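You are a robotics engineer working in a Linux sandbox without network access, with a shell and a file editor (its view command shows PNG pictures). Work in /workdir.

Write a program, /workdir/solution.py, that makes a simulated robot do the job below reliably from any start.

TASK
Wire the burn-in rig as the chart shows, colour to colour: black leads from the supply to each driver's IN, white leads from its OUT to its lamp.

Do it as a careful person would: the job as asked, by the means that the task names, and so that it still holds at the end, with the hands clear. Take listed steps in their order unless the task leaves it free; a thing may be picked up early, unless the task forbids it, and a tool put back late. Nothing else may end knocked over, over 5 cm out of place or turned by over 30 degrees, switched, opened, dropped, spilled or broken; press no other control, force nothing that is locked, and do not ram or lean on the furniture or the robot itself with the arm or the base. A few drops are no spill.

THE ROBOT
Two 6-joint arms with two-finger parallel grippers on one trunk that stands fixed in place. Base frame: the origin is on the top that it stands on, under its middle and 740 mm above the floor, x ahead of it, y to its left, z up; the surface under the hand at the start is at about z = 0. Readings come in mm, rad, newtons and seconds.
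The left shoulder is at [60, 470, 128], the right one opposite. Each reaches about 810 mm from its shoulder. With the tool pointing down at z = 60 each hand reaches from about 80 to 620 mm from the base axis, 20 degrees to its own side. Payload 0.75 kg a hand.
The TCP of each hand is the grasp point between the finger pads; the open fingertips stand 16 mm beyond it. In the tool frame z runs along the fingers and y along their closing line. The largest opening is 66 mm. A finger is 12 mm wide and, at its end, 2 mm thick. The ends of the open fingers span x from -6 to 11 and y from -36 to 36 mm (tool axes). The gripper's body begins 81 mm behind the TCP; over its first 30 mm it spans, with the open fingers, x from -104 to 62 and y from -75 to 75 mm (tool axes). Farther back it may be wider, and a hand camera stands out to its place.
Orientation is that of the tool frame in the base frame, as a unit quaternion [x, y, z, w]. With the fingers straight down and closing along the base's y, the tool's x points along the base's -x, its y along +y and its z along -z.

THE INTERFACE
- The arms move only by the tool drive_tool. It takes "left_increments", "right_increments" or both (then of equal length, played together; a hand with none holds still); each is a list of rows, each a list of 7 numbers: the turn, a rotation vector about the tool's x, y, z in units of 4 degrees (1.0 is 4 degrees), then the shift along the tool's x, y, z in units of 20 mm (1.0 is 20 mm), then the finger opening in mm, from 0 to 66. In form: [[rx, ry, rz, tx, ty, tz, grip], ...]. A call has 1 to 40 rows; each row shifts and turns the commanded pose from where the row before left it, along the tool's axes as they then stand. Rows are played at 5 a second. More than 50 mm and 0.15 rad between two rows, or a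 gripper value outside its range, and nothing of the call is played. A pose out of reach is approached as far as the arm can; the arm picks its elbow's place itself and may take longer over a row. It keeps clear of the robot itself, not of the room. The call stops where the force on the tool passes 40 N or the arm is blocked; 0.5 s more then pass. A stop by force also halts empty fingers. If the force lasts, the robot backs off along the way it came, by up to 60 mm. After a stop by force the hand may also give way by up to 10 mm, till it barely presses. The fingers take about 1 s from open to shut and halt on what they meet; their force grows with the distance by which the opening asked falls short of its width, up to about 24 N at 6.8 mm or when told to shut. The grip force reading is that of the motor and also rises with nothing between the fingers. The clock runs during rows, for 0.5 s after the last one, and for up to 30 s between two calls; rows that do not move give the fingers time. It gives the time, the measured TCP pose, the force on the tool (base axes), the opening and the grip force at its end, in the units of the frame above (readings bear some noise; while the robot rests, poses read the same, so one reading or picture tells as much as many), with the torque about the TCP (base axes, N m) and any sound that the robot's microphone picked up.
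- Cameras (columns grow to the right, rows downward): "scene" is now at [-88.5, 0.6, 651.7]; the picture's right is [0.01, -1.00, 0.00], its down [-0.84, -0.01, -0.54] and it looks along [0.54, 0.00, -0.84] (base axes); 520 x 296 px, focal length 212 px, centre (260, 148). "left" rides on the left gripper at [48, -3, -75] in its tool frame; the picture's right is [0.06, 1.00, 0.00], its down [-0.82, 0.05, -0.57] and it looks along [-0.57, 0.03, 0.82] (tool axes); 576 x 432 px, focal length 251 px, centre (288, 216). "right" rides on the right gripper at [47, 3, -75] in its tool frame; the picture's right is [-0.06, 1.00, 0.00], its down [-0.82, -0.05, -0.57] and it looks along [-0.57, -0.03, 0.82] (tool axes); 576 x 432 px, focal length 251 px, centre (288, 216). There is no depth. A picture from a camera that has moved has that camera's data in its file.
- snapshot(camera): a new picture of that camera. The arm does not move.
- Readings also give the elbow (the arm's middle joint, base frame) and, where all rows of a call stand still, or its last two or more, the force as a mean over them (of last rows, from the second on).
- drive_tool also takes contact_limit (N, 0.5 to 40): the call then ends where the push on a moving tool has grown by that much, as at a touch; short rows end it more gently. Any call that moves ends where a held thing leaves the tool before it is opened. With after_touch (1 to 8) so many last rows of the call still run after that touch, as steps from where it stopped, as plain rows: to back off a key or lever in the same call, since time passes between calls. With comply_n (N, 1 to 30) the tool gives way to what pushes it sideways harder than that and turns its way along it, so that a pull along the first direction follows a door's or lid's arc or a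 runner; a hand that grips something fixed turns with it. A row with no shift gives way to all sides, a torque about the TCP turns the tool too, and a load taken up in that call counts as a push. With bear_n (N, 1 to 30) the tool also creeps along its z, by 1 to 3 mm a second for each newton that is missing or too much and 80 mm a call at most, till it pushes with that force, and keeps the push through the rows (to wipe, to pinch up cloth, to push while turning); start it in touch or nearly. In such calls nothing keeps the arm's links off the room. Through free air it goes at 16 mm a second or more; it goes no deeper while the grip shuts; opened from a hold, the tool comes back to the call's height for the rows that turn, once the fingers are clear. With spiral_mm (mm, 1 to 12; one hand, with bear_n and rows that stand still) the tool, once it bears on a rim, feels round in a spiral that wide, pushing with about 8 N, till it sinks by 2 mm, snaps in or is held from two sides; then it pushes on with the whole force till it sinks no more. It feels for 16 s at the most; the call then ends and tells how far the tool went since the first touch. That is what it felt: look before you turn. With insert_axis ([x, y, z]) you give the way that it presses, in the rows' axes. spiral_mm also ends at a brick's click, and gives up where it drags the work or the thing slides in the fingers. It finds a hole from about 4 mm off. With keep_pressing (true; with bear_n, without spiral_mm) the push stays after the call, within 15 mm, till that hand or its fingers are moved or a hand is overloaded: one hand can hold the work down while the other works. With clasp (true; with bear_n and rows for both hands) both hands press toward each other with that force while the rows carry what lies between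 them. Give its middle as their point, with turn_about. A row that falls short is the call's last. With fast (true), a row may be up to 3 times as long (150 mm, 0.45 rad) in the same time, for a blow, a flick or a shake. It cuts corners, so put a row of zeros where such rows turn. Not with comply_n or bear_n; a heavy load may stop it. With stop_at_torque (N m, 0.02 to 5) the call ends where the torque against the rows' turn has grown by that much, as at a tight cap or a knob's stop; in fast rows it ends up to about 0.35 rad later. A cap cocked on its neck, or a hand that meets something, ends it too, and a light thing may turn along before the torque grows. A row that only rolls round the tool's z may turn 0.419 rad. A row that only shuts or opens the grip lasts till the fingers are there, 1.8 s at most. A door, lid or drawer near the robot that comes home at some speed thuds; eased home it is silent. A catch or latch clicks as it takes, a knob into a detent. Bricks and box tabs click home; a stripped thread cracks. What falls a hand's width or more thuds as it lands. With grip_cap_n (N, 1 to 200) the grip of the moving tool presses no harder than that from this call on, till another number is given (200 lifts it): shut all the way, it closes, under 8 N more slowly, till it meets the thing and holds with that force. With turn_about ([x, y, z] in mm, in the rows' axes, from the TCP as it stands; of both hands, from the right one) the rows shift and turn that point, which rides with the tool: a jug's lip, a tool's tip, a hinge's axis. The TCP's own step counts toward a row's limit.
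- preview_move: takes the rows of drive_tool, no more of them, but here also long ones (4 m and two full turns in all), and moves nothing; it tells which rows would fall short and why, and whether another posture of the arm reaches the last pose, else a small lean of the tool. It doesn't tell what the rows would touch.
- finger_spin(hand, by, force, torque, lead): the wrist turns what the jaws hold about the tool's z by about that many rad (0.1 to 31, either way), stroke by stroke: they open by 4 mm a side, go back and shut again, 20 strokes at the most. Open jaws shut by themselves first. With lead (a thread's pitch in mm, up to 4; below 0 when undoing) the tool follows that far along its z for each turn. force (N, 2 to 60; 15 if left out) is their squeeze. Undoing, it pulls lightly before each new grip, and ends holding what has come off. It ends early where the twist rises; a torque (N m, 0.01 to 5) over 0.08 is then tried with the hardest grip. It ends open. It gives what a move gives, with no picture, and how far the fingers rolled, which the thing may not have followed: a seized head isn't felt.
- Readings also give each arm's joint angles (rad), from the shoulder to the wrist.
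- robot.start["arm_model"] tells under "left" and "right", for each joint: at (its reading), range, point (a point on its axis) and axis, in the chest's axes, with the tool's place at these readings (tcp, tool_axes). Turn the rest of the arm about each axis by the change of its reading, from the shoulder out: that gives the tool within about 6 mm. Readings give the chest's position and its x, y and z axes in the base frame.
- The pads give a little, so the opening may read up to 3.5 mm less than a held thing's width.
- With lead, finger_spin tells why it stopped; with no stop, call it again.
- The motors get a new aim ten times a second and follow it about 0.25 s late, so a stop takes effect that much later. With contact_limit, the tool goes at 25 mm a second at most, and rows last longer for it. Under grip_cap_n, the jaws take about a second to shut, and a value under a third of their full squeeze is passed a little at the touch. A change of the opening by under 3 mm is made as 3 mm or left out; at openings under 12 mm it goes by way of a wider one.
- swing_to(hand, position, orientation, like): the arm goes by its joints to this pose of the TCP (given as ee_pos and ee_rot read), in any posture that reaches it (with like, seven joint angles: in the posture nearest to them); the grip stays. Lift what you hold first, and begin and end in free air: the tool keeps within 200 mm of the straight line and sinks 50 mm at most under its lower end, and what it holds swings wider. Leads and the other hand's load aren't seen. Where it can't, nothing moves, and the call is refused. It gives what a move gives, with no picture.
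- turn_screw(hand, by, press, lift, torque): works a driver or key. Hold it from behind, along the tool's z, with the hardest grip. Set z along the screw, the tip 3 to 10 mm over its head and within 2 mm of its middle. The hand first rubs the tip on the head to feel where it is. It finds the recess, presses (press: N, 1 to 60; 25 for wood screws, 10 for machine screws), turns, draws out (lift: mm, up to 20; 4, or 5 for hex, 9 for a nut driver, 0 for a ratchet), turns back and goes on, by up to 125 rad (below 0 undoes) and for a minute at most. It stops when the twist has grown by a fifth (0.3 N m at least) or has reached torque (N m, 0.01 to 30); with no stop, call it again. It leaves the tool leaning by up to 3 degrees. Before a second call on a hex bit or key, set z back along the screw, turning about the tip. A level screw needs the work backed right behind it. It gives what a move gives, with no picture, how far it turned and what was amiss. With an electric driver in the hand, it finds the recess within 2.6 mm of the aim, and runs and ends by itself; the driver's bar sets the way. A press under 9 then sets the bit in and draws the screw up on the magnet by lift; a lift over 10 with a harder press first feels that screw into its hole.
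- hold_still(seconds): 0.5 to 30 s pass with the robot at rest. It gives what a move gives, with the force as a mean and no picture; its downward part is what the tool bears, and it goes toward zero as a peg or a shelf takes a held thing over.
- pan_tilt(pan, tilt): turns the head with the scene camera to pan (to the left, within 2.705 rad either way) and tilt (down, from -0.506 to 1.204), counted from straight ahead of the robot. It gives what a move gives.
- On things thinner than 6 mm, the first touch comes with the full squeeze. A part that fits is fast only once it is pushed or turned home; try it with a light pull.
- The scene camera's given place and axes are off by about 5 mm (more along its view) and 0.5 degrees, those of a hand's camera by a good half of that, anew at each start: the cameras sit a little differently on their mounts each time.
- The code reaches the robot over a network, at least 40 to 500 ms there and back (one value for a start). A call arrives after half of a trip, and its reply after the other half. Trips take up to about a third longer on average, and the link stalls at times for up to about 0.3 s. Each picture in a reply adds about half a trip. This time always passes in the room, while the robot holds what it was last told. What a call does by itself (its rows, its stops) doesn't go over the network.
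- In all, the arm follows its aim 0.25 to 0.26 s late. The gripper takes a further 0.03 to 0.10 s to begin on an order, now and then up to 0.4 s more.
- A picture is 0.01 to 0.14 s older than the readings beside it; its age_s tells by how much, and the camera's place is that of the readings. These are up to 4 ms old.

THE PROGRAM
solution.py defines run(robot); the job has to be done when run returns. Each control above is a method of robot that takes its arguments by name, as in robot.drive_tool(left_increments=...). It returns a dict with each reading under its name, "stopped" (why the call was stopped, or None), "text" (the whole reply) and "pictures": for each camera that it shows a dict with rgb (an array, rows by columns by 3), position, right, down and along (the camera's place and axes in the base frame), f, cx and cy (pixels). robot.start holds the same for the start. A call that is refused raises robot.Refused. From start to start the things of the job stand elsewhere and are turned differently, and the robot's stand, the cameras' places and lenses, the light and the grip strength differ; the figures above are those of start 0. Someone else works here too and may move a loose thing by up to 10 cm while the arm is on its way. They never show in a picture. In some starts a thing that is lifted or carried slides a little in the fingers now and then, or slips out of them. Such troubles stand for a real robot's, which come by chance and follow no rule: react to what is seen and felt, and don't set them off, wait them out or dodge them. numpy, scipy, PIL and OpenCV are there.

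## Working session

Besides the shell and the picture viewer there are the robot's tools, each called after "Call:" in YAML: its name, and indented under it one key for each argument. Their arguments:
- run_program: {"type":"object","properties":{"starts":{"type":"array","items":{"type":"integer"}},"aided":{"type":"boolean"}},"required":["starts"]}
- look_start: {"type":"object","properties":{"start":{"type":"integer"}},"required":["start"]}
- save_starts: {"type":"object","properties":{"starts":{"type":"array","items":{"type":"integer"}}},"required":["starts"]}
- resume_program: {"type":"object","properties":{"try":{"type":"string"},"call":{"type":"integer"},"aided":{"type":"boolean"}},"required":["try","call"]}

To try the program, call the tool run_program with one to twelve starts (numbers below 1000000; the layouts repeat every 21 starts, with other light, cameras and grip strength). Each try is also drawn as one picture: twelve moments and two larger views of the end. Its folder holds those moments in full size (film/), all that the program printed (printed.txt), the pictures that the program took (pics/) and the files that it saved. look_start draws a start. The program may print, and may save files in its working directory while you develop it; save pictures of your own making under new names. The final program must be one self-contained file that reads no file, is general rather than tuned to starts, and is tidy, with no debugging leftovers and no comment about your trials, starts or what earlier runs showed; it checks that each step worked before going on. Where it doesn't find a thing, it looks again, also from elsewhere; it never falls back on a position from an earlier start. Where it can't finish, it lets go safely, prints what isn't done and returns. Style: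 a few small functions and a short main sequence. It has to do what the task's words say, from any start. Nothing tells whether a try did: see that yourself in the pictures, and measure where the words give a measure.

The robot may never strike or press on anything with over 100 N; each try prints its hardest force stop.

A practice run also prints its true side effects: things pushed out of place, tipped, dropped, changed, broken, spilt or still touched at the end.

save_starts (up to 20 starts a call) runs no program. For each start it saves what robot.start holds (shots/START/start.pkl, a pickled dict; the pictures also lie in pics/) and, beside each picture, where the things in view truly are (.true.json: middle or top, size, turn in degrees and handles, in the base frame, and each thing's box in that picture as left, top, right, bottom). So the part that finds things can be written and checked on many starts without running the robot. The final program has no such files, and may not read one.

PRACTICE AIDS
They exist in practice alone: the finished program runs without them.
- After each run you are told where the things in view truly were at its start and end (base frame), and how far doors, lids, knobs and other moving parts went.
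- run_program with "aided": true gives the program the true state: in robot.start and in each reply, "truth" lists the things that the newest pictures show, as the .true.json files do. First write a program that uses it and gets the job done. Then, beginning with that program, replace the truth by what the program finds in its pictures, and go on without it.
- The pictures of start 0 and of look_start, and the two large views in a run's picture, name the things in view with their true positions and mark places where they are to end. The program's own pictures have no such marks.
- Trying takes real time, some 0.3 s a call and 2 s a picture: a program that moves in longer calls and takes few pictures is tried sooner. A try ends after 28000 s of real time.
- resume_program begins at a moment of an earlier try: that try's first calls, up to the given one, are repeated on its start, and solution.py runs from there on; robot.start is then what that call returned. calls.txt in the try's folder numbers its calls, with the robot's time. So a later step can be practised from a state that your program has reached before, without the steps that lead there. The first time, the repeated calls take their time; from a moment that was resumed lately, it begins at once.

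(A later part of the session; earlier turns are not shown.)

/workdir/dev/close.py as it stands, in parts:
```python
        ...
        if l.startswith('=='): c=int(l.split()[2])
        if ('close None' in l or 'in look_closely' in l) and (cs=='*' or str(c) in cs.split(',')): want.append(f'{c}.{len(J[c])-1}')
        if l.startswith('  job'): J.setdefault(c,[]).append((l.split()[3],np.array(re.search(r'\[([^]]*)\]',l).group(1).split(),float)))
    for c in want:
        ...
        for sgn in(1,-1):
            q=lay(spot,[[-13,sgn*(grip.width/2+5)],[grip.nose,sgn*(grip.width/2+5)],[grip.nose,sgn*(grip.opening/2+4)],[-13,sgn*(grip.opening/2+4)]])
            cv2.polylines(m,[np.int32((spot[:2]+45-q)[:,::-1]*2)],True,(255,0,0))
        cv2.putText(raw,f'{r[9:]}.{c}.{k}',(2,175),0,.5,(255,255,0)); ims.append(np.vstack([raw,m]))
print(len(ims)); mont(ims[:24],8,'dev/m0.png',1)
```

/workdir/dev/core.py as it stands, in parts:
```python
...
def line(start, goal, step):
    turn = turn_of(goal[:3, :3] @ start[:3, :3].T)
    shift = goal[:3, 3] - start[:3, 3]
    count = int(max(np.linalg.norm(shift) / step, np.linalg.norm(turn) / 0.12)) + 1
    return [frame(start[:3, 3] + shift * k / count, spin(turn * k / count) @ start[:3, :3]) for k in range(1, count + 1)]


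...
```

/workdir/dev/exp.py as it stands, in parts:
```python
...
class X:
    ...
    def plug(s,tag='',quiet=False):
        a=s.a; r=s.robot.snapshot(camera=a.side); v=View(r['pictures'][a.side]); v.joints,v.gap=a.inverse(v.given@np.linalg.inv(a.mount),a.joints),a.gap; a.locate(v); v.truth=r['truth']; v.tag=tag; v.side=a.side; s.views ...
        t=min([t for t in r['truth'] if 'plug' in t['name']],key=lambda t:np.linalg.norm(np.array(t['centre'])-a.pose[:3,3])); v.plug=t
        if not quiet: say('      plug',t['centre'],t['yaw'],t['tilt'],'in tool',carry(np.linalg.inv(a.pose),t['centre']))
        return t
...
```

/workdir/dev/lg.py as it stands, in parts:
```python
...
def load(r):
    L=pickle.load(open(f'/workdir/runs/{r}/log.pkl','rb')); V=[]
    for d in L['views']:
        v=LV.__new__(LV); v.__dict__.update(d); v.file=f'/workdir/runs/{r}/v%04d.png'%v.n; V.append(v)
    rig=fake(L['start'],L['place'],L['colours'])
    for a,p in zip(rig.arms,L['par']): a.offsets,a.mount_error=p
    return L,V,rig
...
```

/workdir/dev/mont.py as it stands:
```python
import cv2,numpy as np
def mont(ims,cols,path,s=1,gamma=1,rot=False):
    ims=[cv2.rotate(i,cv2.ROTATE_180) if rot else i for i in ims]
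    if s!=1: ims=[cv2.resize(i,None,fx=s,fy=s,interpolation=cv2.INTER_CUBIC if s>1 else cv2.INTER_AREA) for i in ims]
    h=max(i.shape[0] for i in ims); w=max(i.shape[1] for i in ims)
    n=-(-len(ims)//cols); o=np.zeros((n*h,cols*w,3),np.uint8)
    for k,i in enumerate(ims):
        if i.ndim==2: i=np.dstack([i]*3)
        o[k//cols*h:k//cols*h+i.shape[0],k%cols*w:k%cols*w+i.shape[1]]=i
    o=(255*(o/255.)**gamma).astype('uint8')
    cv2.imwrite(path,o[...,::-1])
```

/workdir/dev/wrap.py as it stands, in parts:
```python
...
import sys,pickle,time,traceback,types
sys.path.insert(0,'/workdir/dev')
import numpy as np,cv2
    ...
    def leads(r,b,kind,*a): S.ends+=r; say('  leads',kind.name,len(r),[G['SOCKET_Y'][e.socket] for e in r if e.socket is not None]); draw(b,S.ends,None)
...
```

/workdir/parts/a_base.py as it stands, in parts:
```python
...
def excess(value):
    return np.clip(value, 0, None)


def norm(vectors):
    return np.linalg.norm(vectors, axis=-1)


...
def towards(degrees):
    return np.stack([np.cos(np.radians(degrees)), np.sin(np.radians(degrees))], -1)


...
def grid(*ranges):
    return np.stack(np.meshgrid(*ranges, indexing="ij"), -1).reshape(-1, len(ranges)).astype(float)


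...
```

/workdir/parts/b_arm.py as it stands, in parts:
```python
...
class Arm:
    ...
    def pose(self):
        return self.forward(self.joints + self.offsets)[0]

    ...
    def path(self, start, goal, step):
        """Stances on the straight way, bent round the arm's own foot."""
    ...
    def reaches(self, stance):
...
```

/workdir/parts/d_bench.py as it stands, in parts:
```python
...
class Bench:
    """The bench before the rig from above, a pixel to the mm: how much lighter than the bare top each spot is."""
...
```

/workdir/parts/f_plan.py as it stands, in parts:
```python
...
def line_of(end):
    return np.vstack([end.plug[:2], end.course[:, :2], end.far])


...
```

Call:
run_program:
  starts: [1,3,10,16,19,9,11,12,13,14,15,17]
  aided: true

```text
start 1: the program ran to its end; ended at 189 s after 170 calls; force stops 0; side effects: none; picture: runs/026_start1/film.png
truly, at the start (base frame, mm): black lead middle [404.0, 172.0, 3.0]; round plug middle [402.0, 328.0, 6.0], turned 0.0 degrees; round plug middle [402.0, 16.0, 6.0], turned -180.0 degrees; black lead middle [272.0, -103.0, 3.0]; round plug middle [286.0, 52.0, 6.0], turned -6.0 degrees; round plug middle [255.0, -259.0, 6.0], turned 174.0 degrees; black lead middle [380.0, 333.0, 3.0]; round plug middle [372.0, 489.0, 6.0], turned 2.0 degrees; round plug middle [385.0, 177.0, 6.0], turned -178.0 degrees; black lead middle [359.0, -64.0, 3.0]; round plug middle [335.0, 91.0, 6.0], turned 8.0 degrees; round plug middle [380.0, -218.0, 6.0], turned -172.0 degrees; white lead middle [233.0, 300.0, 3.0]; flat plug middle [273.0, 482.0, 6.0], turned -13.0 degrees; flat plug middle [190.0, 119.0, 6.0], turned 167.0 degrees; white lead middle [189.0, -208.0, 3.0]
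truly, at the end (base frame, mm): black lead middle [404.0, 172.0, 3.0]; round plug middle [402.0, 328.0, 6.0], turned 0.0 degrees; round plug middle [402.0, 16.0, 6.0], turned -180.0 degrees; black lead middle [272.0, -103.0, 3.0]; round plug middle [286.0, 52.0, 6.0], turned -6.0 degrees; round plug middle [255.0, -259.0, 6.0], turned 174.0 degrees; black lead middle [380.0, 333.0, 3.0]; round plug middle [372.0, 489.0, 6.0], turned 2.0 degrees; round plug middle [385.0, 177.0, 6.0], turned -178.0 degrees; black lead middle [359.0, -64.0, 3.0]; round plug middle [335.0, 91.0, 6.0], turned 8.0 degrees; round plug middle [380.0, -218.0, 6.0], turned -172.0 degrees; white lead middle [233.0, 300.0, 3.0]; flat plug middle [273.0, 482.0, 6.0], turned -13.0 degrees; flat plug middle [190.0, 119.0, 6.0], turned 167.0 degrees; white lead middle [189.0, -208.0, 3.0]
Not done: no plug is in the green lamp's socket for the white lead, the red lamp's socket for the white lead, the green driver's socket for the white lead, the green driver's socket for the black lead, the red driver's socket for the white lead, the red driver's socket for the black lead, the red supply's socket for the black lead, the green supply's socket for the black lead, the blue supply's socket for the black lead, the yellow supply's socket for the black lead, the yellow driver's socket for the black lead, the yellow driver's socket for the white lead, the blue driver's socket for the black lead, the blue driver's socket for the white lead, the blue lamp's socket for the white lead, the yellow lamp's socket for the white lead

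start 3: the program ran to its end; ended at 191 s after 170 calls; force stops 0; side effects: none; picture: runs/026_start3/film.png
truly, at the start (base frame, mm): black lead middle [331.0, 177.0, 3.0]; round plug middle [282.0, 326.0, 6.0], turned 18.0 degrees; round plug middle [378.0, 28.0, 6.0], turned -162.0 degrees; black lead middle [371.0, -197.0, 3.0]; round plug middle [360.0, -41.0, 6.0], turned 4.0 degrees; round plug middle [379.0, -353.0, 6.0], turned -176.0 degrees; black lead middle [366.0, 314.0, 4.0]; round plug middle [390.0, 467.0, 6.0], turned -3.0 degrees; round plug middle [317.0, 167.0, 6.0], turned 162.0 degrees; black lead middle [314.0, -150.0, 3.0]; round plug middle [318.0, 6.0, 6.0], turned -2.0 degrees; round plug middle [308.0, -306.0, 6.0], turned 178.0 degrees; white lead middle [176.0, 256.0, 3.0]; flat plug middle [193.0, 441.0, 6.0], turned -6.0 degrees; flat plug middle [155.0, 71.0, 6.0], turned 174.0 degrees; white lead middle [196.0, -128.0, 3.0]
truly, at the end (base frame, mm): black lead middle [331.0, 177.0, 3.0]; round plug middle [282.0, 326.0, 6.0], turned 18.0 degrees; round plug middle [378.0, 28.0, 6.0], turned -162.0 degrees; black lead middle [371.0, -197.0, 3.0]; round plug middle [360.0, -41.0, 6.0], turned 4.0 degrees; round plug middle [379.0, -353.0, 6.0], turned -176.0 degrees; black lead middle [366.0, 314.0, 4.0]; round plug middle [390.0, 467.0, 6.0], turned -3.0 degrees; round plug middle [317.0, 167.0, 6.0], turned 162.0 degrees; black lead middle [314.0, -150.0, 3.0]; round plug middle [318.0, 6.0, 6.0], turned -2.0 degrees; round plug middle [308.0, -306.0, 6.0], turned 178.0 degrees; white lead middle [176.0, 256.0, 3.0]; flat plug middle [193.0, 441.0, 6.0], turned -6.0 degrees; flat plug middle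 [155.0, 71.0, 6.0], turned 174.0 degrees; white lead middle [196.0, -128.0, 3.0]
Not done: no plug is in the green lamp's socket for the white lead, the red lamp's socket for the white lead, the green driver's socket for the white lead, the green driver's socket for the black lead, the red driver's socket for the white lead, the red driver's socket for the black lead, the red supply's socket for the black lead, the green supply's socket for the black lead, the blue supply's socket for the black lead, the yellow supply's socket for the black lead, the yellow driver's socket for the black lead, the yellow driver's socket for the white lead, the blue driver's socket for the black lead, the blue driver's socket for the white lead, the blue lamp's socket for the white lead, the yellow lamp's socket for the white lead

start 10: the program ran to its end; ended at 208 s after 169 calls; force stops 0; side effects: none; picture: runs/026_start10/film.png
truly, at the start (base frame, mm): black lead middle [280.0, 234.0, 3.0]; round plug middle [268.0, 390.0, 6.0], turned 4.0 degrees; round plug middle [289.0, 78.0, 6.0], turned -176.0 degrees; black lead middle [248.0, -141.0, 4.0]; round plug middle [284.0, 10.0, 6.0], turned -6.0 degrees; round plug middle [213.0, -291.0, 6.0], turned 180.0 degrees; black lead middle [353.0, 246.0, 3.0]; round plug middle [336.0, 402.0, 6.0], turned 6.0 degrees; round plug middle [366.0, 91.0, 6.0], turned -174.0 degrees; black lead middle [306.0, -162.0, 3.0]; round plug middle [322.0, -7.0, 6.0], turned -7.0 degrees; round plug middle [287.0, -317.0, 6.0], turned 173.0 degrees; white lead middle [325.0, 369.0, 3.0]; flat plug middle [268.0, 546.0, 6.0], turned 17.0 degrees; flat plug middle [379.0, 191.0, 6.0], turned -163.0 degrees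; white lead middle [129.0, -65.0, 3.0]
truly, at the end (base frame, mm): black lead middle [280.0, 234.0, 3.0]; round plug middle [268.0, 390.0, 6.0], turned 4.0 degrees; round plug middle [289.0, 78.0, 6.0], turned -176.0 degrees; black lead middle [248.0, -141.0, 4.0]; round plug middle [284.0, 10.0, 6.0], turned -6.0 degrees; round plug middle [213.0, -291.0, 6.0], turned 180.0 degrees; black lead middle [353.0, 246.0, 3.0]; round plug middle [336.0, 402.0, 6.0], turned 6.0 degrees; round plug middle [366.0, 91.0, 6.0], turned -174.0 degrees; black lead middle [306.0, -162.0, 3.0]; round plug middle [322.0, -7.0, 6.0], turned -7.0 degrees; round plug middle [287.0, -317.0, 6.0], turned 173.0 degrees; white lead middle [325.0, 369.0, 3.0]; flat plug middle [268.0, 546.0, 6.0], turned 17.0 degrees; flat plug middle [379.0, 191.0, 6.0], turned -163.0 degrees; white lead middle [129.0, -65.0, 3.0]
Not done: no plug is in the green lamp's socket for the white lead, the red lamp's socket for the white lead, the green driver's socket for the white lead, the green driver's socket for the black lead, the red driver's socket for the white lead, the red driver's socket for the black lead, the red supply's socket for the black lead, the green supply's socket for the black lead, the blue supply's socket for the black lead, the yellow supply's socket for the black lead, the yellow driver's socket for the black lead, the yellow driver's socket for the white lead, the blue driver's socket for the black lead, the blue driver's socket for the white lead, the blue lamp's socket for the white lead, the yellow lamp's socket for the white lead

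start 16: the program ran to its end; ended at 208 s after 170 calls; force stops 0; side effects: none; picture: runs/026_start16/film.png
truly, at the start (base frame, mm): black lead middle [336.0, 196.0, 4.0]; round plug middle [284.0, 343.0, 6.0], turned 11.0 degrees; round plug middle [400.0, 54.0, 6.0], turned -157.0 degrees; black lead middle [371.0, -181.0, 3.0]; round plug middle [386.0, -25.0, 6.0], turned -5.0 degrees; round plug middle [366.0, -336.0, 8.0], turned -172.0 degrees; black lead middle [360.0, 169.0, 3.0]; round plug middle [367.0, 319.0, 6.0], turned 15.0 degrees; round plug middle [341.0, 18.0, 6.0], turned -172.0 degrees; black lead middle [338.0, -294.0, 3.0]; round plug middle [365.0, -141.0, 6.0], turned -13.0 degrees; round plug middle [336.0, -450.0, 7.0], turned -174.0 degrees; white lead middle [146.0, 198.0, 3.0]; flat plug middle [188.0, 375.0, 6.0], turned -2.0 degrees; flat plug middle [106.0, 21.0, 6.0], turned -175.0 degrees; white lead middle [258.0, -217.0, 3.0]
truly, at the end (base frame, mm): black lead middle [336.0, 196.0, 4.0]; round plug middle [284.0, 343.0, 6.0], turned 11.0 degrees; round plug middle [400.0, 54.0, 6.0], turned -157.0 degrees; black lead middle [371.0, -181.0, 3.0]; round plug middle [386.0, -25.0, 6.0], turned -5.0 degrees; round plug middle [366.0, -336.0, 8.0], turned -172.0 degrees; black lead middle [360.0, 169.0, 3.0]; round plug middle [367.0, 319.0, 6.0], turned 15.0 degrees; round plug middle [341.0, 18.0, 6.0], turned -172.0 degrees; black lead middle [338.0, -294.0, 3.0]; round plug middle [365.0, -141.0, 6.0], turned -13.0 degrees; round plug middle [336.0, -450.0, 7.0], turned -174.0 degrees; white lead middle [146.0, 198.0, 3.0]; flat plug middle [188.0, 375.0, 6.0], turned -2.0 degrees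; flat plug middle [106.0, 21.0, 6.0], turned -175.0 degrees; white lead middle [258.0, -217.0, 3.0]
Not done: no plug is in the green lamp's socket for the white lead, the red lamp's socket for the white lead, the green driver's socket for the white lead, the green driver's socket for the black lead, the red driver's socket for the white lead, the red driver's socket for the black lead, the red supply's socket for the black lead, the green supply's socket for the black lead, the blue supply's socket for the black lead, the yellow supply's socket for the black lead, the yellow driver's socket for the black lead, the yellow driver's socket for the white lead, the blue driver's socket for the black lead, the blue driver's socket for the white lead, the blue lamp's socket for the white lead, the yellow lamp's socket for the white lead

start 19: the program ran to its end; ended at 183 s after 170 calls; force stops 0; side effects: none; picture: runs/026_start19/film.png
truly, at the start (base frame, mm): black lead middle [378.0, 224.0, 4.0]; round plug middle [383.0, 380.0, 8.0], turned -2.0 degrees; round plug middle [371.0, 68.0, 6.0], turned 179.0 degrees; black lead middle [281.0, -78.0, 3.0]; round plug middle [284.0, 78.0, 6.0], turned -2.0 degrees; round plug middle [275.0, -234.0, 6.0], turned 178.0 degrees; black lead middle [345.0, 302.0, 3.0]; round plug middle [363.0, 457.0, 6.0], turned -10.0 degrees; round plug middle [327.0, 147.0, 6.0], turned 174.0 degrees; black lead middle [314.0, -184.0, 3.0]; round plug middle [297.0, -29.0, 6.0], turned 6.0 degrees; round plug middle [327.0, -340.0, 6.0], turned -174.0 degrees; white lead middle [172.0, 308.0, 3.0]; flat plug middle [203.0, 492.0, 6.0], turned -10.0 degrees; flat plug middle [138.0, 125.0, 6.0],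 turned 170.0 degrees; white lead middle [221.0, -253.0, 3.0]
truly, at the end (base frame, mm): black lead middle [378.0, 224.0, 4.0]; round plug middle [383.0, 380.0, 8.0], turned -2.0 degrees; round plug middle [371.0, 68.0, 6.0], turned 179.0 degrees; black lead middle [281.0, -78.0, 3.0]; round plug middle [284.0, 78.0, 6.0], turned -2.0 degrees; round plug middle [275.0, -234.0, 6.0], turned 178.0 degrees; black lead middle [345.0, 302.0, 3.0]; round plug middle [363.0, 457.0, 6.0], turned -10.0 degrees; round plug middle [327.0, 147.0, 6.0], turned 174.0 degrees; black lead middle [314.0, -184.0, 3.0]; round plug middle [297.0, -29.0, 6.0], turned 6.0 degrees; round plug middle [327.0, -340.0, 6.0], turned -174.0 degrees; white lead middle [172.0, 308.0, 3.0]; flat plug middle [203.0, 492.0, 6.0], turned -10.0 degrees; flat plug middle [138.0, 125.0, 6.0], turned 170.0 degrees; white lead middle [221.0, -253.0, 3.0]
Not done: no plug is in the green lamp's socket for the white lead, the red lamp's socket for the white lead, the green driver's socket for the white lead, the green driver's socket for the black lead, the red driver's socket for the white lead, the red driver's socket for the black lead, the red supply's socket for the black lead, the green supply's socket for the black lead, the blue supply's socket for the black lead, the yellow supply's socket for the black lead, the yellow driver's socket for the black lead, the yellow driver's socket for the white lead, the blue driver's socket for the black lead, the blue driver's socket for the white lead, the blue lamp's socket for the white lead, the yellow lamp's socket for the white lead

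start 9: the program ran to its end; ended at 217 s after 170 calls; force stops 0; side effects: none; picture: runs/026_start9/film.png
truly, at the start (base frame, mm): black lead middle [394.0, 320.0, 3.0]; round plug middle [405.0, 476.0, 6.0], turned -5.0 degrees; round plug middle [380.0, 165.0, 6.0], turned 175.0 degrees; black lead middle [335.0, -198.0, 4.0]; round plug middle [388.0, -57.0, 6.0], turned -1.0 degrees; round plug middle [268.0, -335.0, 6.0], turned 168.0 degrees; black lead middle [279.0, 228.0, 3.0]; round plug middle [255.0, 383.0, 6.0], turned 10.0 degrees; round plug middle [299.0, 73.0, 6.0], turned -172.0 degrees; black lead middle [336.0, -94.0, 3.0]; round plug middle [355.0, 58.0, 6.0], turned -20.0 degrees; round plug middle [353.0, -248.0, 7.0], turned -170.0 degrees; white lead middle [147.0, 197.0, 3.0]; flat plug middle [184.0, 379.0, 6.0], turned -12.0 degrees; flat plug middle [106.0, 15.0, 6.0], turned 168.0 degrees; white lead middle [289.0, -242.0, 3.0]
truly, at the end (base frame, mm): black lead middle [394.0, 320.0, 3.0]; round plug middle [405.0, 476.0, 6.0], turned -5.0 degrees; round plug middle [380.0, 165.0, 6.0], turned 175.0 degrees; black lead middle [335.0, -198.0, 4.0]; round plug middle [388.0, -57.0, 6.0], turned -1.0 degrees; round plug middle [268.0, -335.0, 6.0], turned 168.0 degrees; black lead middle [279.0, 228.0, 3.0]; round plug middle [255.0, 383.0, 6.0], turned 10.0 degrees; round plug middle [299.0, 73.0, 6.0], turned -172.0 degrees; black lead middle [336.0, -94.0, 3.0]; round plug middle [355.0, 58.0, 6.0], turned -20.0 degrees; round plug middle [353.0, -248.0, 7.0], turned -170.0 degrees; white lead middle [147.0, 197.0, 3.0]; flat plug middle [184.0, 379.0, 6.0], turned -12.0 degrees; flat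 plug middle [106.0, 15.0, 6.0], turned 168.0 degrees; white lead middle [289.0, -242.0, 3.0]
Not done: no plug is in the green lamp's socket for the white lead, the red lamp's socket for the white lead, the green driver's socket for the white lead, the green driver's socket for the black lead, the red driver's socket for the white lead, the red driver's socket for the black lead, the red supply's socket for the black lead, the green supply's socket for the black lead, the blue supply's socket for the black lead, the yellow supply's socket for the black lead, the yellow driver's socket for the black lead, the yellow driver's socket for the white lead, the blue driver's socket for the black lead, the blue driver's socket for the white lead, the blue lamp's socket for the white lead, the yellow lamp's socket for the white lead

start 11: the program ran to its end; ended at 196 s after 170 calls; force stops 0; side effects: none; picture: runs/026_start11/film.png
truly, at the start (base frame, mm): black lead middle [359.0, 172.0, 3.0]; round plug middle [359.0, 328.0, 6.0], turned -1.0 degrees; round plug middle [356.0, 15.0, 6.0], turned 179.0 degrees; black lead middle [289.0, -278.0, 3.0]; round plug middle [287.0, -122.0, 6.0], turned 0.0 degrees; round plug middle [289.0, -434.0, 6.0], turned -180.0 degrees; black lead middle [315.0, 129.0, 3.0]; round plug middle [322.0, 285.0, 6.0], turned -3.0 degrees; round plug middle [305.0, -27.0, 6.0], turned 177.0 degrees; black lead middle [383.0, -141.0, 3.0]; round plug middle [400.0, 14.0, 6.0], turned -6.0 degrees; round plug middle [363.0, -296.0, 6.0], turned 171.0 degrees; white lead middle [149.0, 179.0, 3.0]; flat plug middle [145.0, 365.0, 6.0], turned 1.0 degrees; flat plug middle [150.0, -7.0, 6.0], turned -179.0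 degrees; white lead middle [187.0, -339.0, 3.0]
truly, at the end (base frame, mm): black lead middle [359.0, 172.0, 3.0]; round plug middle [359.0, 328.0, 6.0], turned -1.0 degrees; round plug middle [356.0, 15.0, 6.0], turned 179.0 degrees; black lead middle [289.0, -278.0, 3.0]; round plug middle [287.0, -122.0, 6.0], turned 0.0 degrees; round plug middle [289.0, -434.0, 6.0], turned -180.0 degrees; black lead middle [315.0, 129.0, 3.0]; round plug middle [322.0, 285.0, 6.0], turned -3.0 degrees; round plug middle [305.0, -27.0, 6.0], turned 177.0 degrees; black lead middle [383.0, -141.0, 3.0]; round plug middle [400.0, 14.0, 6.0], turned -6.0 degrees; round plug middle [363.0, -296.0, 6.0], turned 171.0 degrees; white lead middle [149.0, 179.0, 3.0]; flat plug middle [145.0, 365.0, 6.0], turned 1.0 degrees; flat plug middle [150.0, -7.0, 6.0], turned -179.0 degrees; white lead middle [187.0, -339.0, 3.0]
Not done: no plug is in the green lamp's socket for the white lead, the red lamp's socket for the white lead, the green driver's socket for the white lead, the green driver's socket for the black lead, the red driver's socket for the white lead, the red driver's socket for the black lead, the red supply's socket for the black lead, the green supply's socket for the black lead, the blue supply's socket for the black lead, the yellow supply's socket for the black lead, the yellow driver's socket for the black lead, the yellow driver's socket for the white lead, the blue driver's socket for the black lead, the blue driver's socket for the white lead, the blue lamp's socket for the white lead, the yellow lamp's socket for the white lead

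start 12: the program ran to its end; ended at 236 s after 170 calls; force stops 0; side effects: none; picture: runs/026_start12/film.png
truly, at the start (base frame, mm): black lead middle [400.0, 157.0, 3.0]; round plug middle [388.0, 313.0, 6.0], turned 4.0 degrees; round plug middle [412.0, 1.0, 6.0], turned -176.0 degrees; black lead middle [323.0, -89.0, 3.0]; round plug middle [274.0, 59.0, 6.0], turned 15.0 degrees; round plug middle [374.0, -237.0, 6.0], turned -163.0 degrees; black lead middle [399.0, 305.0, 3.0]; round plug middle [384.0, 461.0, 6.0], turned 5.0 degrees; round plug middle [412.0, 150.0, 6.0], turned -175.0 degrees; black lead middle [324.0, -209.0, 5.0]; round plug middle [356.0, -57.0, 6.0], turned -6.0 degrees; round plug middle [279.0, -358.0, 6.0], turned 168.0 degrees; white lead middle [183.0, 333.0, 3.0]; flat plug middle [200.0, 518.0, 6.0], turned -6.0 degrees; flat plug middle [163.0, 148.0, 6.0], turned 174.0 degrees; white lead middle [161.0, -113.0, 3.0]
truly, at the end (base frame, mm): black lead middle [400.0, 157.0, 3.0]; round plug middle [388.0, 313.0, 6.0], turned 4.0 degrees; round plug middle [412.0, 1.0, 6.0], turned -176.0 degrees; black lead middle [323.0, -89.0, 3.0]; round plug middle [274.0, 59.0, 6.0], turned 15.0 degrees; round plug middle [374.0, -237.0, 6.0], turned -163.0 degrees; black lead middle [399.0, 305.0, 3.0]; round plug middle [384.0, 461.0, 6.0], turned 5.0 degrees; round plug middle [412.0, 150.0, 6.0], turned -175.0 degrees; black lead middle [324.0, -209.0, 5.0]; round plug middle [356.0, -57.0, 6.0], turned -6.0 degrees; round plug middle [279.0, -358.0, 6.0], turned 168.0 degrees; white lead middle [183.0, 333.0, 3.0]; flat plug middle [200.0, 518.0, 6.0], turned -6.0 degrees; flat plug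 middle [163.0, 148.0, 6.0], turned 174.0 degrees; white lead middle [161.0, -113.0, 3.0]
Not done: no plug is in the green lamp's socket for the white lead, the red lamp's socket for the white lead, the green driver's socket for the white lead, the green driver's socket for the black lead, the red driver's socket for the white lead, the red driver's socket for the black lead, the red supply's socket for the black lead, the green supply's socket for the black lead, the blue supply's socket for the black lead, the yellow supply's socket for the black lead, the yellow driver's socket for the black lead, the yellow driver's socket for the white lead, the blue driver's socket for the black lead, the blue driver's socket for the white lead, the blue lamp's socket for the white lead, the yellow lamp's socket for the white lead

start 13: the program ran to its end; ended at 189 s after 170 calls; force stops 0; side effects: none; picture: runs/026_start13/film.png
truly, at the start (base frame, mm): black lead middle [283.0, 294.0, 3.0]; round plug middle [271.0, 450.0, 6.0], turned 4.0 degrees; round plug middle [292.0, 138.0, 6.0], turned -176.0 degrees; black lead middle [247.0, -88.0, 3.0]; round plug middle [273.0, 66.0, 6.0], turned -10.0 degrees; round plug middle [218.0, -241.0, 6.0], turned 170.0 degrees; black lead middle [387.0, 167.0, 3.0]; round plug middle [362.0, 321.0, 6.0], turned 9.0 degrees; round plug middle [410.0, 12.0, 6.0], turned -171.0 degrees; black lead middle [326.0, -209.0, 3.0]; round plug middle [352.0, -55.0, 6.0], turned -10.0 degrees; round plug middle [298.0, -363.0, 6.0], turned 170.0 degrees; white lead middle [160.0, 242.0, 3.0]; flat plug middle [199.0, 424.0, 6.0], turned -13.0 degrees; flat plug middle [117.0, 61.0, 6.0], turned 167.0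 degrees; white lead middle [122.0, -62.0, 4.0]
truly, at the end (base frame, mm): black lead middle [283.0, 294.0, 3.0]; round plug middle [271.0, 450.0, 6.0], turned 4.0 degrees; round plug middle [292.0, 138.0, 6.0], turned -176.0 degrees; black lead middle [247.0, -88.0, 3.0]; round plug middle [273.0, 66.0, 6.0], turned -10.0 degrees; round plug middle [218.0, -241.0, 6.0], turned 170.0 degrees; black lead middle [387.0, 167.0, 3.0]; round plug middle [362.0, 321.0, 6.0], turned 9.0 degrees; round plug middle [410.0, 12.0, 6.0], turned -171.0 degrees; black lead middle [326.0, -209.0, 3.0]; round plug middle [352.0, -55.0, 6.0], turned -10.0 degrees; round plug middle [298.0, -363.0, 6.0], turned 170.0 degrees; white lead middle [160.0, 242.0, 3.0]; flat plug middle [199.0, 424.0, 6.0], turned -13.0 degrees; flat plug middle [117.0, 61.0, 6.0], turned 167.0 degrees; white lead middle [122.0, -62.0, 4.0]
Not done: no plug is in the green lamp's socket for the white lead, the red lamp's socket for the white lead, the green driver's socket for the white lead, the green driver's socket for the black lead, the red driver's socket for the white lead, the red driver's socket for the black lead, the red supply's socket for the black lead, the green supply's socket for the black lead, the blue supply's socket for the black lead, the yellow supply's socket for the black lead, the yellow driver's socket for the black lead, the yellow driver's socket for the white lead, the blue driver's socket for the black lead, the blue driver's socket for the white lead, the blue lamp's socket for the white lead, the yellow lamp's socket for the white lead

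start 14: the program ran to its end; ended at 229 s after 170 calls; force stops 0; side effects: none; picture: runs/026_start14/film.png
truly, at the start (base frame, mm): black lead middle [386.0, 151.0, 3.0]; round plug middle [383.0, 307.0, 6.0], turned 1.0 degrees; round plug middle [387.0, -5.0, 6.0], turned -179.0 degrees; black lead middle [361.0, -237.0, 3.0]; round plug middle [359.0, -81.0, 6.0], turned 0.0 degrees; round plug middle [361.0, -394.0, 7.0], turned -178.0 degrees; black lead middle [329.0, 210.0, 3.0]; round plug middle [283.0, 359.0, 6.0], turned 16.0 degrees; round plug middle [372.0, 59.0, 6.0], turned -164.0 degrees; black lead middle [368.0, -304.0, 3.0]; round plug middle [409.0, -153.0, 6.0], turned -15.0 degrees; round plug middle [325.0, -454.0, 6.0], turned 165.0 degrees; white lead middle [149.0, 69.0, 3.0]; flat plug middle [192.0, 249.0, 6.0], turned -12.0 degrees; flat plug middle [104.0, -111.0, 6.0], turned 172.0 degrees; white lead middle [237.0, -162.0, 3.0]
truly, at the end (base frame, mm): black lead middle [386.0, 151.0, 3.0]; round plug middle [383.0, 307.0, 6.0], turned 1.0 degrees; round plug middle [387.0, -5.0, 6.0], turned -179.0 degrees; black lead middle [361.0, -237.0, 3.0]; round plug middle [359.0, -81.0, 6.0], turned 0.0 degrees; round plug middle [361.0, -394.0, 7.0], turned -178.0 degrees; black lead middle [329.0, 210.0, 3.0]; round plug middle [283.0, 359.0, 6.0], turned 16.0 degrees; round plug middle [372.0, 59.0, 6.0], turned -164.0 degrees; black lead middle [368.0, -304.0, 3.0]; round plug middle [409.0, -153.0, 6.0], turned -15.0 degrees; round plug middle [325.0, -454.0, 6.0], turned 165.0 degrees; white lead middle [149.0, 69.0, 3.0]; flat plug middle [192.0, 249.0, 6.0], turned -12.0 degrees; flat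 plug middle [104.0, -111.0, 6.0], turned 172.0 degrees; white lead middle [237.0, -162.0, 3.0]
Not done: no plug is in the green lamp's socket for the white lead, the red lamp's socket for the white lead, the green driver's socket for the white lead, the green driver's socket for the black lead, the red driver's socket for the white lead, the red driver's socket for the black lead, the red supply's socket for the black lead, the green supply's socket for the black lead, the blue supply's socket for the black lead, the yellow supply's socket for the black lead, the yellow driver's socket for the black lead, the yellow driver's socket for the white lead, the blue driver's socket for the black lead, the blue driver's socket for the white lead, the blue lamp's socket for the white lead, the yellow lamp's socket for the white lead

start 15: the program ran to its end; ended at 194 s after 170 calls; force stops 0; side effects: none; picture: runs/026_start15/film.png
truly, at the start (base frame, mm): black lead middle [290.0, 240.0, 3.0]; round plug middle [292.0, 397.0, 6.0], turned -1.0 degrees; round plug middle [285.0, 84.0, 6.0], turned 179.0 degrees; black lead middle [329.0, -77.0, 3.0]; round plug middle [368.0, 75.0, 6.0], turned -15.0 degrees; round plug middle [289.0, -227.0, 6.0], turned 165.0 degrees; black lead middle [399.0, 318.0, 3.0]; round plug middle [409.0, 474.0, 6.0], turned -4.0 degrees; round plug middle [386.0, 162.0, 6.0], turned 176.0 degrees; black lead middle [370.0, -200.0, 3.0]; round plug middle [384.0, -45.0, 6.0], turned -6.0 degrees; round plug middle [353.0, -355.0, 6.0], turned 174.0 degrees; white lead middle [163.0, 146.0, 3.0]; flat plug middle [189.0, 328.0, 6.0], turned -22.0 degrees; flat plug middle [173.0, -39.0, 6.0], turned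 -171.0 degrees; white lead middle [129.0, -120.0, 3.0]
truly, at the end (base frame, mm): black lead middle [290.0, 240.0, 3.0]; round plug middle [292.0, 397.0, 6.0], turned -1.0 degrees; round plug middle [285.0, 84.0, 6.0], turned 179.0 degrees; black lead middle [329.0, -77.0, 3.0]; round plug middle [368.0, 75.0, 6.0], turned -15.0 degrees; round plug middle [289.0, -227.0, 6.0], turned 165.0 degrees; black lead middle [399.0, 318.0, 3.0]; round plug middle [409.0, 474.0, 6.0], turned -4.0 degrees; round plug middle [386.0, 162.0, 6.0], turned 176.0 degrees; black lead middle [370.0, -200.0, 3.0]; round plug middle [384.0, -45.0, 6.0], turned -6.0 degrees; round plug middle [353.0, -355.0, 6.0], turned 174.0 degrees; white lead middle [163.0, 146.0, 3.0]; flat plug middle [189.0, 328.0, 6.0], turned -22.0 degrees; flat plug middle [173.0, -39.0, 6.0], turned -171.0 degrees; white lead middle [129.0, -120.0, 3.0]
Not done: no plug is in the green lamp's socket for the white lead, the red lamp's socket for the white lead, the green driver's socket for the white lead, the green driver's socket for the black lead, the red driver's socket for the white lead, the red driver's socket for the black lead, the red supply's socket for the black lead, the green supply's socket for the black lead, the blue supply's socket for the black lead, the yellow supply's socket for the black lead, the yellow driver's socket for the black lead, the yellow driver's socket for the white lead, the blue driver's socket for the black lead, the blue driver's socket for the white lead, the blue lamp's socket for the white lead, the yellow lamp's socket for the white lead

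start 17: the program ran to its end; ended at 183 s after 170 calls; force stops 0; side effects: none; picture: runs/026_start17/film.png
truly, at the start (base frame, mm): black lead middle [280.0, 137.0, 3.0]; round plug middle [266.0, 293.0, 6.0], turned 5.0 degrees; round plug middle [293.0, -18.0, 6.0], turned -175.0 degrees; black lead middle [326.0, -335.0, 3.0]; round plug middle [369.0, -185.0, 6.0], turned -16.0 degrees; round plug middle [281.0, -485.0, 6.0], turned 164.0 degrees; black lead middle [391.0, 126.0, 3.0]; round plug middle [383.0, 282.0, 6.0], turned 3.0 degrees; round plug middle [397.0, -31.0, 6.0], turned -178.0 degrees; black lead middle [389.0, -278.0, 3.0]; round plug middle [410.0, -124.0, 6.0], turned -8.0 degrees; round plug middle [365.0, -433.0, 6.0], turned 172.0 degrees; white lead middle [141.0, 120.0, 3.0]; flat plug middle [164.0, 304.0, 6.0], turned -8.0 degrees; flat plug middle [114.0, -65.0, 6.0], turned 172.0 degrees; white lead middle [219.0, -369.0, 3.0]
truly, at the end (base frame, mm): black lead middle [280.0, 137.0, 3.0]; round plug middle [266.0, 293.0, 6.0], turned 5.0 degrees; round plug middle [293.0, -18.0, 6.0], turned -175.0 degrees; black lead middle [326.0, -335.0, 3.0]; round plug middle [369.0, -185.0, 6.0], turned -16.0 degrees; round plug middle [281.0, -485.0, 6.0], turned 164.0 degrees; black lead middle [391.0, 126.0, 3.0]; round plug middle [383.0, 282.0, 6.0], turned 3.0 degrees; round plug middle [397.0, -31.0, 6.0], turned -178.0 degrees; black lead middle [389.0, -278.0, 3.0]; round plug middle [410.0, -124.0, 6.0], turned -8.0 degrees; round plug middle [365.0, -433.0, 6.0], turned 172.0 degrees; white lead middle [141.0, 120.0, 3.0]; flat plug middle [164.0, 304.0, 6.0], turned -8.0 degrees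; flat plug middle [114.0, -65.0, 6.0], turned 172.0 degrees; white lead middle [219.0, -369.0, 3.0]
Not done: no plug is in the green lamp's socket for the white lead, the red lamp's socket for the white lead, the green driver's socket for the white lead, the green driver's socket for the black lead, the red driver's socket for the white lead, the red driver's socket for the black lead, the red supply's socket for the black lead, the green supply's socket for the black lead, the blue supply's socket for the black lead, the yellow supply's socket for the black lead, the yellow driver's socket for the black lead, the yellow driver's socket for the white lead, the blue driver's socket for the black lead, the blue driver's socket for the white lead, the blue lamp's socket for the white lead, the yellow lamp's socket for the white lead
```

```bash
cd /workdir && cat > dev/firsts.py <<'EOF'
import sys,glob; sys.path.insert(0,'/workdir/dev')
from mont import *
ims=[]
for n in range(20):
    f=sorted(glob.glob(f'runs/02[356]_start{n}/bench01.png')+glob.glob(f'runs/019_start{n}/bench01.png'))
    if f:
        im=cv2.imread(f[-1])[:400,80:1280][:,:,::-1].copy(); cv2.putText(im,str(n),(560,390),0,1.5,(255,255,0),4); ims.append(im)
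mont(ims,3,'dev/m0.png',0.43)
EOF
python3 dev/firsts.py
```

```text
(no output)
```

View /workdir/dev/m0.png

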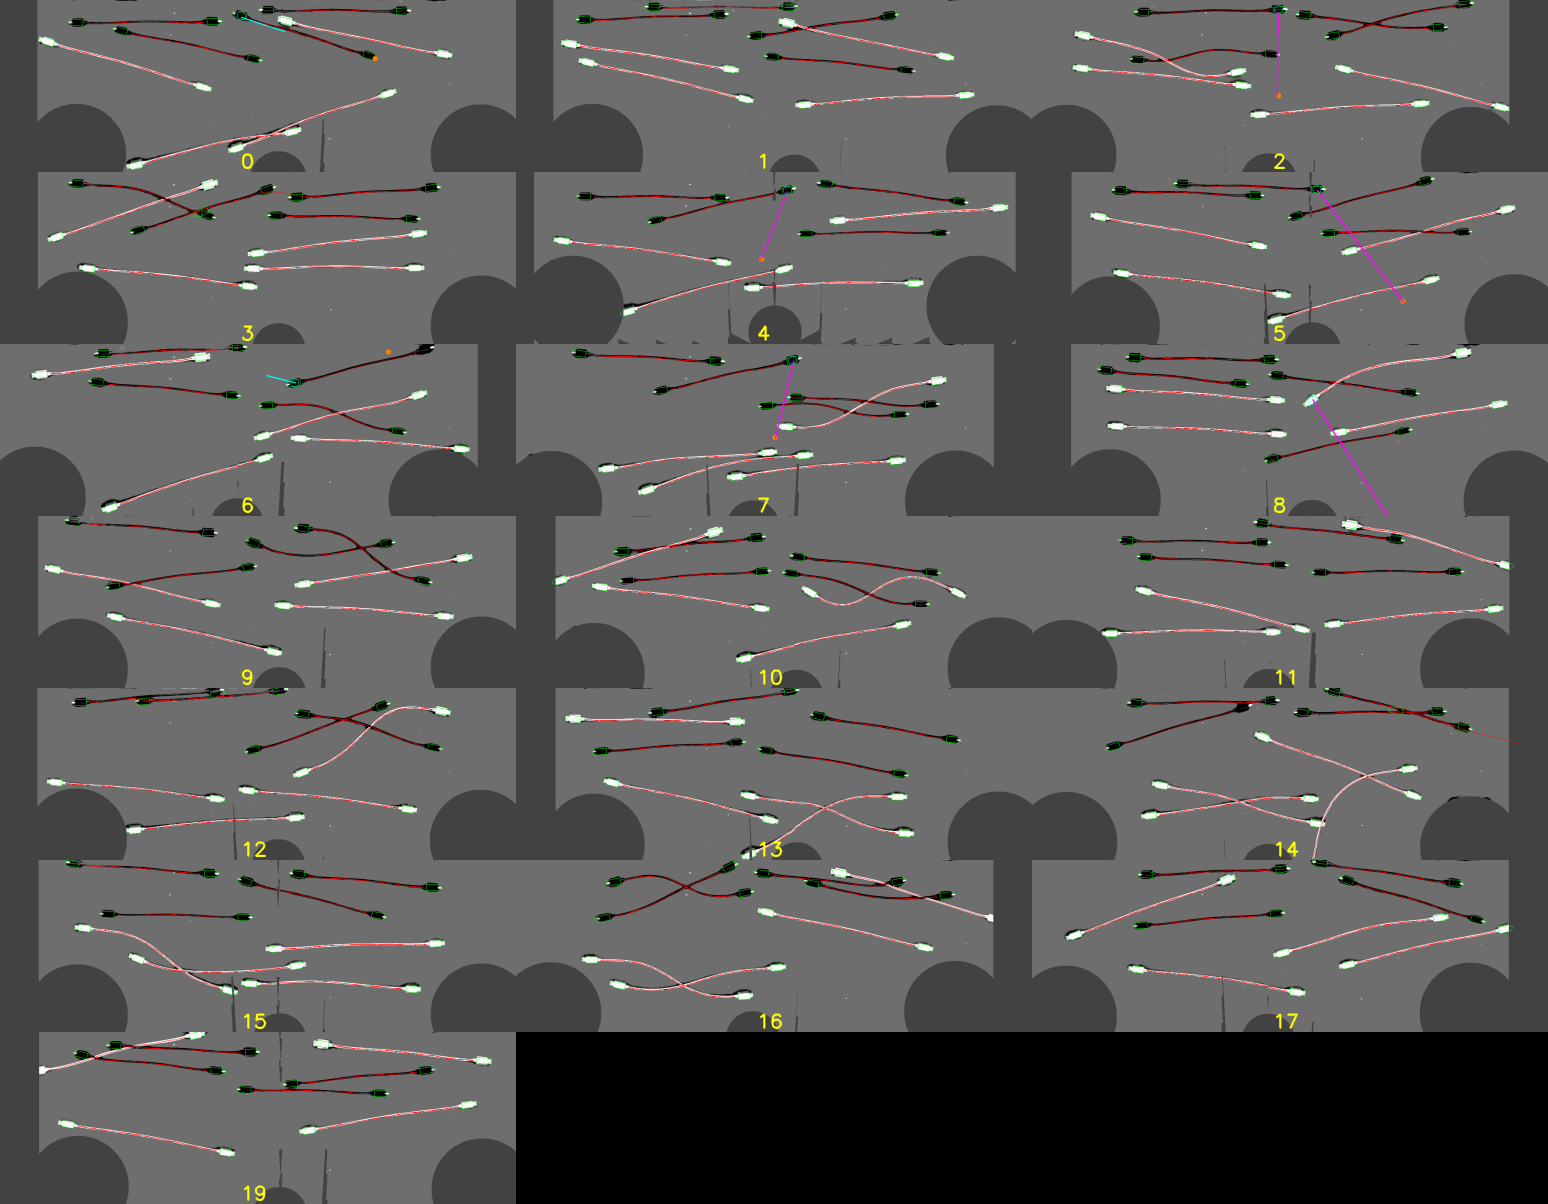

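```bash
cd /workdir && cat > dev/t20.py <<'EOF'
"""Lateral offsets of crossing cables in two views."""
from lg import *
import matplotlib; matplotlib.use('Agg'); import matplotlib.pyplot as plt
def dense(end):
    L=line_of(end); d=np.r_[0,np.cumsum(norm(np.diff(L,axis=0)))]; t=np.arange(0,d[-1],2.)
    return np.column_stack([np.interp(t,d,L[:,i]) for i in(0,1)])
def offsets(near,end):
    steps=np.arange(-5,5.1,.25); out=[]
    for p in end.course:
        s=near.at(near.shows[end.kind],lay(p,grid(range(-5,6,2),steps))).reshape(6,-1).mean(0)
        s=excess(s-.5*s.max()); out.append(s@steps/s.sum() if s.max()>.15 else np.nan)
    return np.array(out)
cases=[]
for n in sys.argv[1:]:
    L,V,rig=load('026_start'+n); b=Bench([v for v in V if v.tag=='sweep'],rig); ends=[]
    for kind in(BLACK,WHITE):
        for e in b.leads(kind,{})[:8]:
            if all(norm(e.plug[:2]-o.far)>5 for o in ends): ends.append(e)
    for i,A in enumerate(ends):
        for B in ends[:i]:
            D=norm(dense(A)[:,None]-dense(B))
            if D.min()<2:
                c=dense(A)[D.min(1).argmin()]; vs=[v for v in V if v.tag in('sweep','extra')]
                pick=[min(vs,key=lambda v:norm(v.pose[:2,3]-c-[d,0])) for d in(-75,75)]
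                nb=[Bench([v],rig) for v in pick]; base=(pick[1].pose[:2,3]-pick[0].pose[:2,3])/pick[0].pose[2,3]
                vis=[b.at(b.shows[e.kind],c+grid((-1,0,1),(-1,0,1))).mean() for e in(A,B)]
                cur=[]
                for e,o in((A,B),(B,A)):
                    h=-(offsets(nb[1],e)-offsets(nb[0],e))/(towards(e.course[:,2]+90)@base)
                    sep=norm(e.course[:,None,:2]-dense(o)).min(1); h[sep<7]=np.nan
                    cur.append((e.course[:,1]-c[1],h,e.kind.name))
                cases.append((n,vis,base,cur))
pickle.dump(cases,open('/tmp/cases%s.pkl'%sys.argv[1],'wb'))
EOF
python3 -c "import matplotlib" ; (python3 dev/t20.py 1 3 10 16 19 9 & python3 dev/t20.py 11 12 13 14 15 17; wait); ls /tmp/cases*
```

```text
/tmp/cases.pkl
/tmp/cases_018_start0.pkl
/tmp/cases_018_start12.pkl
/tmp/cases_018_start3.pklTraceback (most recent call last):
  File "<string>", line 1, in <module>
    import matplotlib
ModuleNotFoundError: No module named 'matplotlib'
Traceback (most recent call last):
  File "/workdir/dev/t20.py", line 3, in <module>
    import matplotlib; matplotlib.use('Agg'); import matplotlib.pyplot as plt
    ^^^^^^^^^^^^^^^^^
ModuleNotFoundError: No module named 'matplotlib'
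Traceback (most recent call last):
  File "/workdir/dev/t20.py", line 3, in <module>
    import matplotlib; matplotlib.use('Agg'); import matplotlib.pyplot as plt
    ^^^^^^^^^^^^^^^^^
ModuleNotFoundError: No module named 'matplotlib'
```

```bash
cd /workdir && sed -i '/matplotlib/d' dev/t20.py && (python3 dev/t20.py 1 3 10 16 19 9 & python3 dev/t20.py 11 12 13 14 15 17; wait); cat > dev/t21.py <<'EOF'
import pickle,numpy as np,cv2,sys
sys.path.insert(0,'dev'); from mont import *
ims=[]
for n,vis,base,cur in pickle.load(open('/tmp/cases1.pkl','rb'))+pickle.load(open('/tmp/cases11.pkl','rb')):
    im=np.full((200,300,3),255,'uint8'); m=np.nanmedian(np.r_[cur[0][1],cur[1][1]])
    for k in range(-8,9,4): cv2.line(im,(0,100-10*k),(300,100-10*k),(220,220,220))
    cv2.line(im,(150,0),(150,200),(200,200,200))
    for (y,h,name),col,v,row in zip(cur,((255,0,0),(0,0,255)),vis,(15,30)):
        for a,b in zip(y,h):
            if np.isfinite(b): cv2.circle(im,(int(150+a),int(100-10*(b-m))),2,col,-1)
        cv2.putText(im,f'{name} {v:.1f}',(2,row),0,.45,col)
    cv2.putText(im,f'{n} {base.round(2)}',(100,195),0,.45,(0,0,0)); cv2.rectangle(im,(0,0),(299,199),(0,0,0)); ims.append(im)
mont(ims,5,'dev/m0.png',1)
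EOF
python3 dev/t21.py
```

```text
(no output)
```

View /workdir/dev/m0.png

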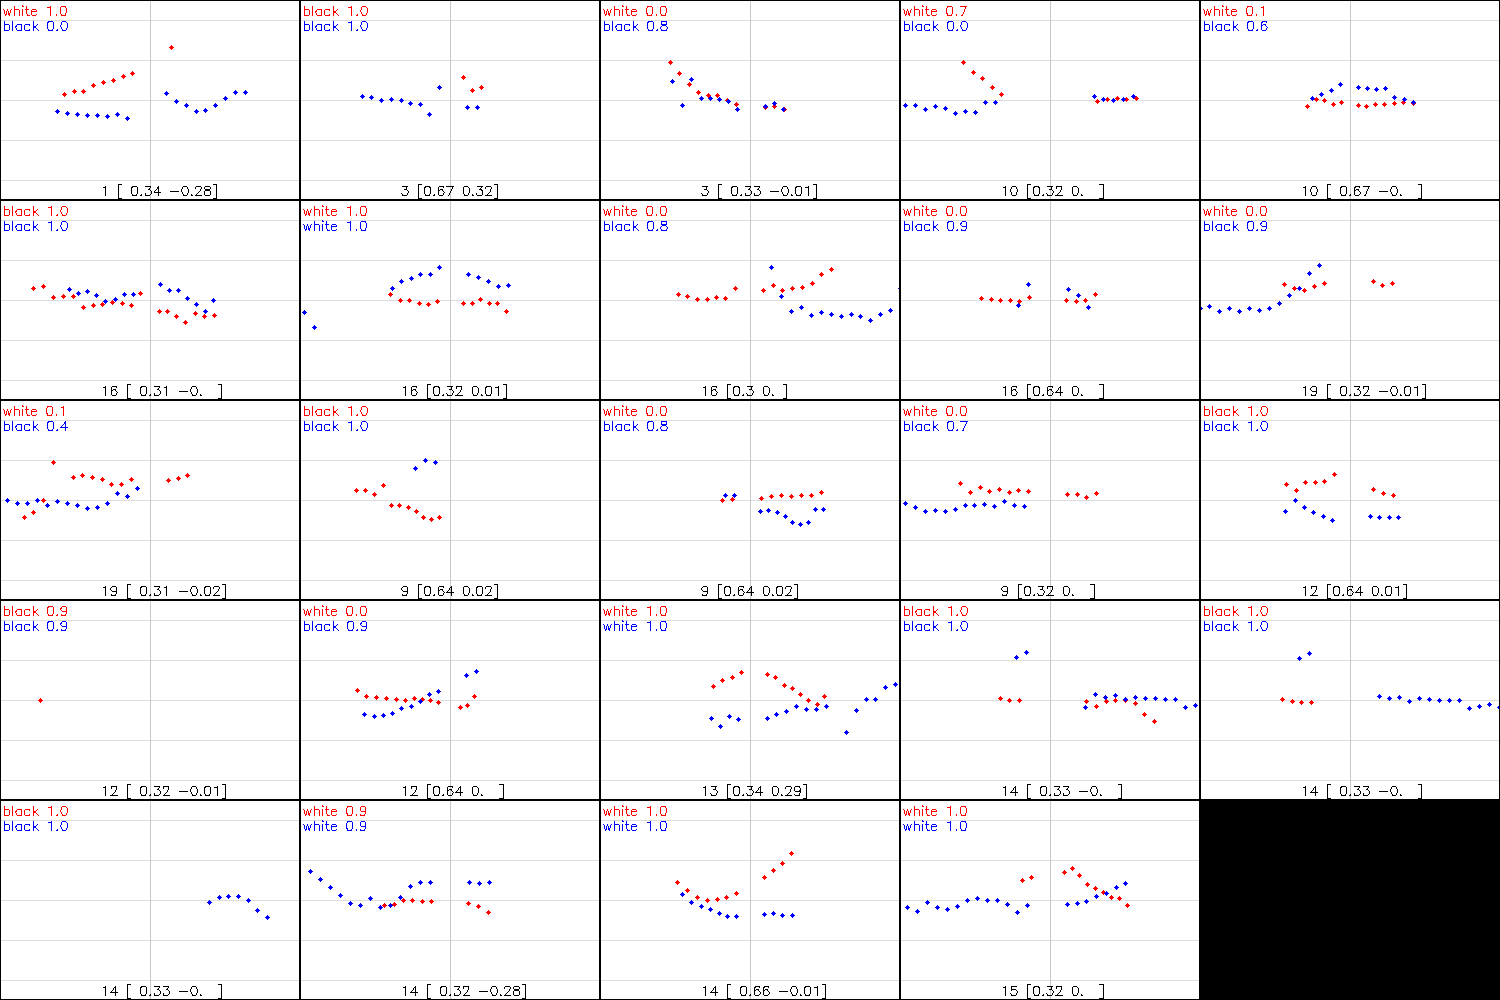

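```bash
cd /workdir && cat > /tmp/t22.py <<'EOF'
import sys; sys.path.insert(0,'/workdir/dev')
from lg import *
L,V,rig=load('026_start19'); arm=rig.arms[0]; print(np.degrees(arm.limits).round(), arm.points.round(), arm.tool[:3,3])
for z in(200,250,300,350,400,430):
  for pitch in(0,15,30,45,60):
    print(z,pitch,''.join('#' if arm.reaches(np.r_[arm.foot+r*towards(-45),z,-45,pitch,0]) else '.' for r in range(160,760,20)))
EOF
python3 /tmp/t22.py
```

```text
[[-175.  175.]
 [-104.   70.]
 [   2.  178.]
 [-175.  175.]
 [-105.  126.]
 [-175.  175.]] [[ 60. 470.  80.]
 [ 60. 470. 128.]
 [152. 353. 395.]
 [274. 197. 421.]
 [335. 119. 433.]
 [334. 120. 328.]] [333.1 120.8 233.5]
200 0 ###################...........
200 15 ######################........
200 30 #########################.....
200 45 ############################..
200 60 ##############################
250 0 ##################............
250 15 #####################.........
250 30 ########################......
250 45 ##########################....
250 60 #############################.
300 0 ################..............
300 15 ###################...........
300 30 ######################........
300 45 #########################.....
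300 60 ############################..
350 0 ############..................
350 15 #################.............
350 30 ####################..........
350 45 #######################.......
350 60 ##########################....
400 0 ..............................
400 15 ##############................
400 30 ##################............
400 45 #####################.........
400 60 #########################.....
430 0 ..............................
430 15 ###########...................
430 30 ################..............
430 45 ####################..........
430 60 #######################.......
```

```bash
cd /workdir && python3 - <<'EOF'
s=open('dev/close.py').read()
s=s.replace("if ('close None' in l or 'in look_closely' in l) and","if ('crowding' in l and float(l.split()[-1])>0.1 or 'in look_closely' in l) and").replace("grip.nose","8").replace("-13,","-12,")
s=s.replace("cv2.putText(raw,f'{r[9:]}.{c}.{k}'","cv2.putText(raw,f'{r[9:]}.{c}.{k} {CR.get((c,k))}'").replace("seen=[]\n","seen=[]; CR={}\n",1).replace("        if l.startswith('  job')","        if 'crowding' in l: CR[c,len(J[c])-1]=l.split()[-1]\n        if l.startswith('  job')")
open('dev/close.py','w').write(s)
EOF
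python3 dev/close.py '025_start16:*' '025_start8:*' '025_start3:*' '025_start10:*' '025_start6:*' '025_start4:*'
```

```text
33
```

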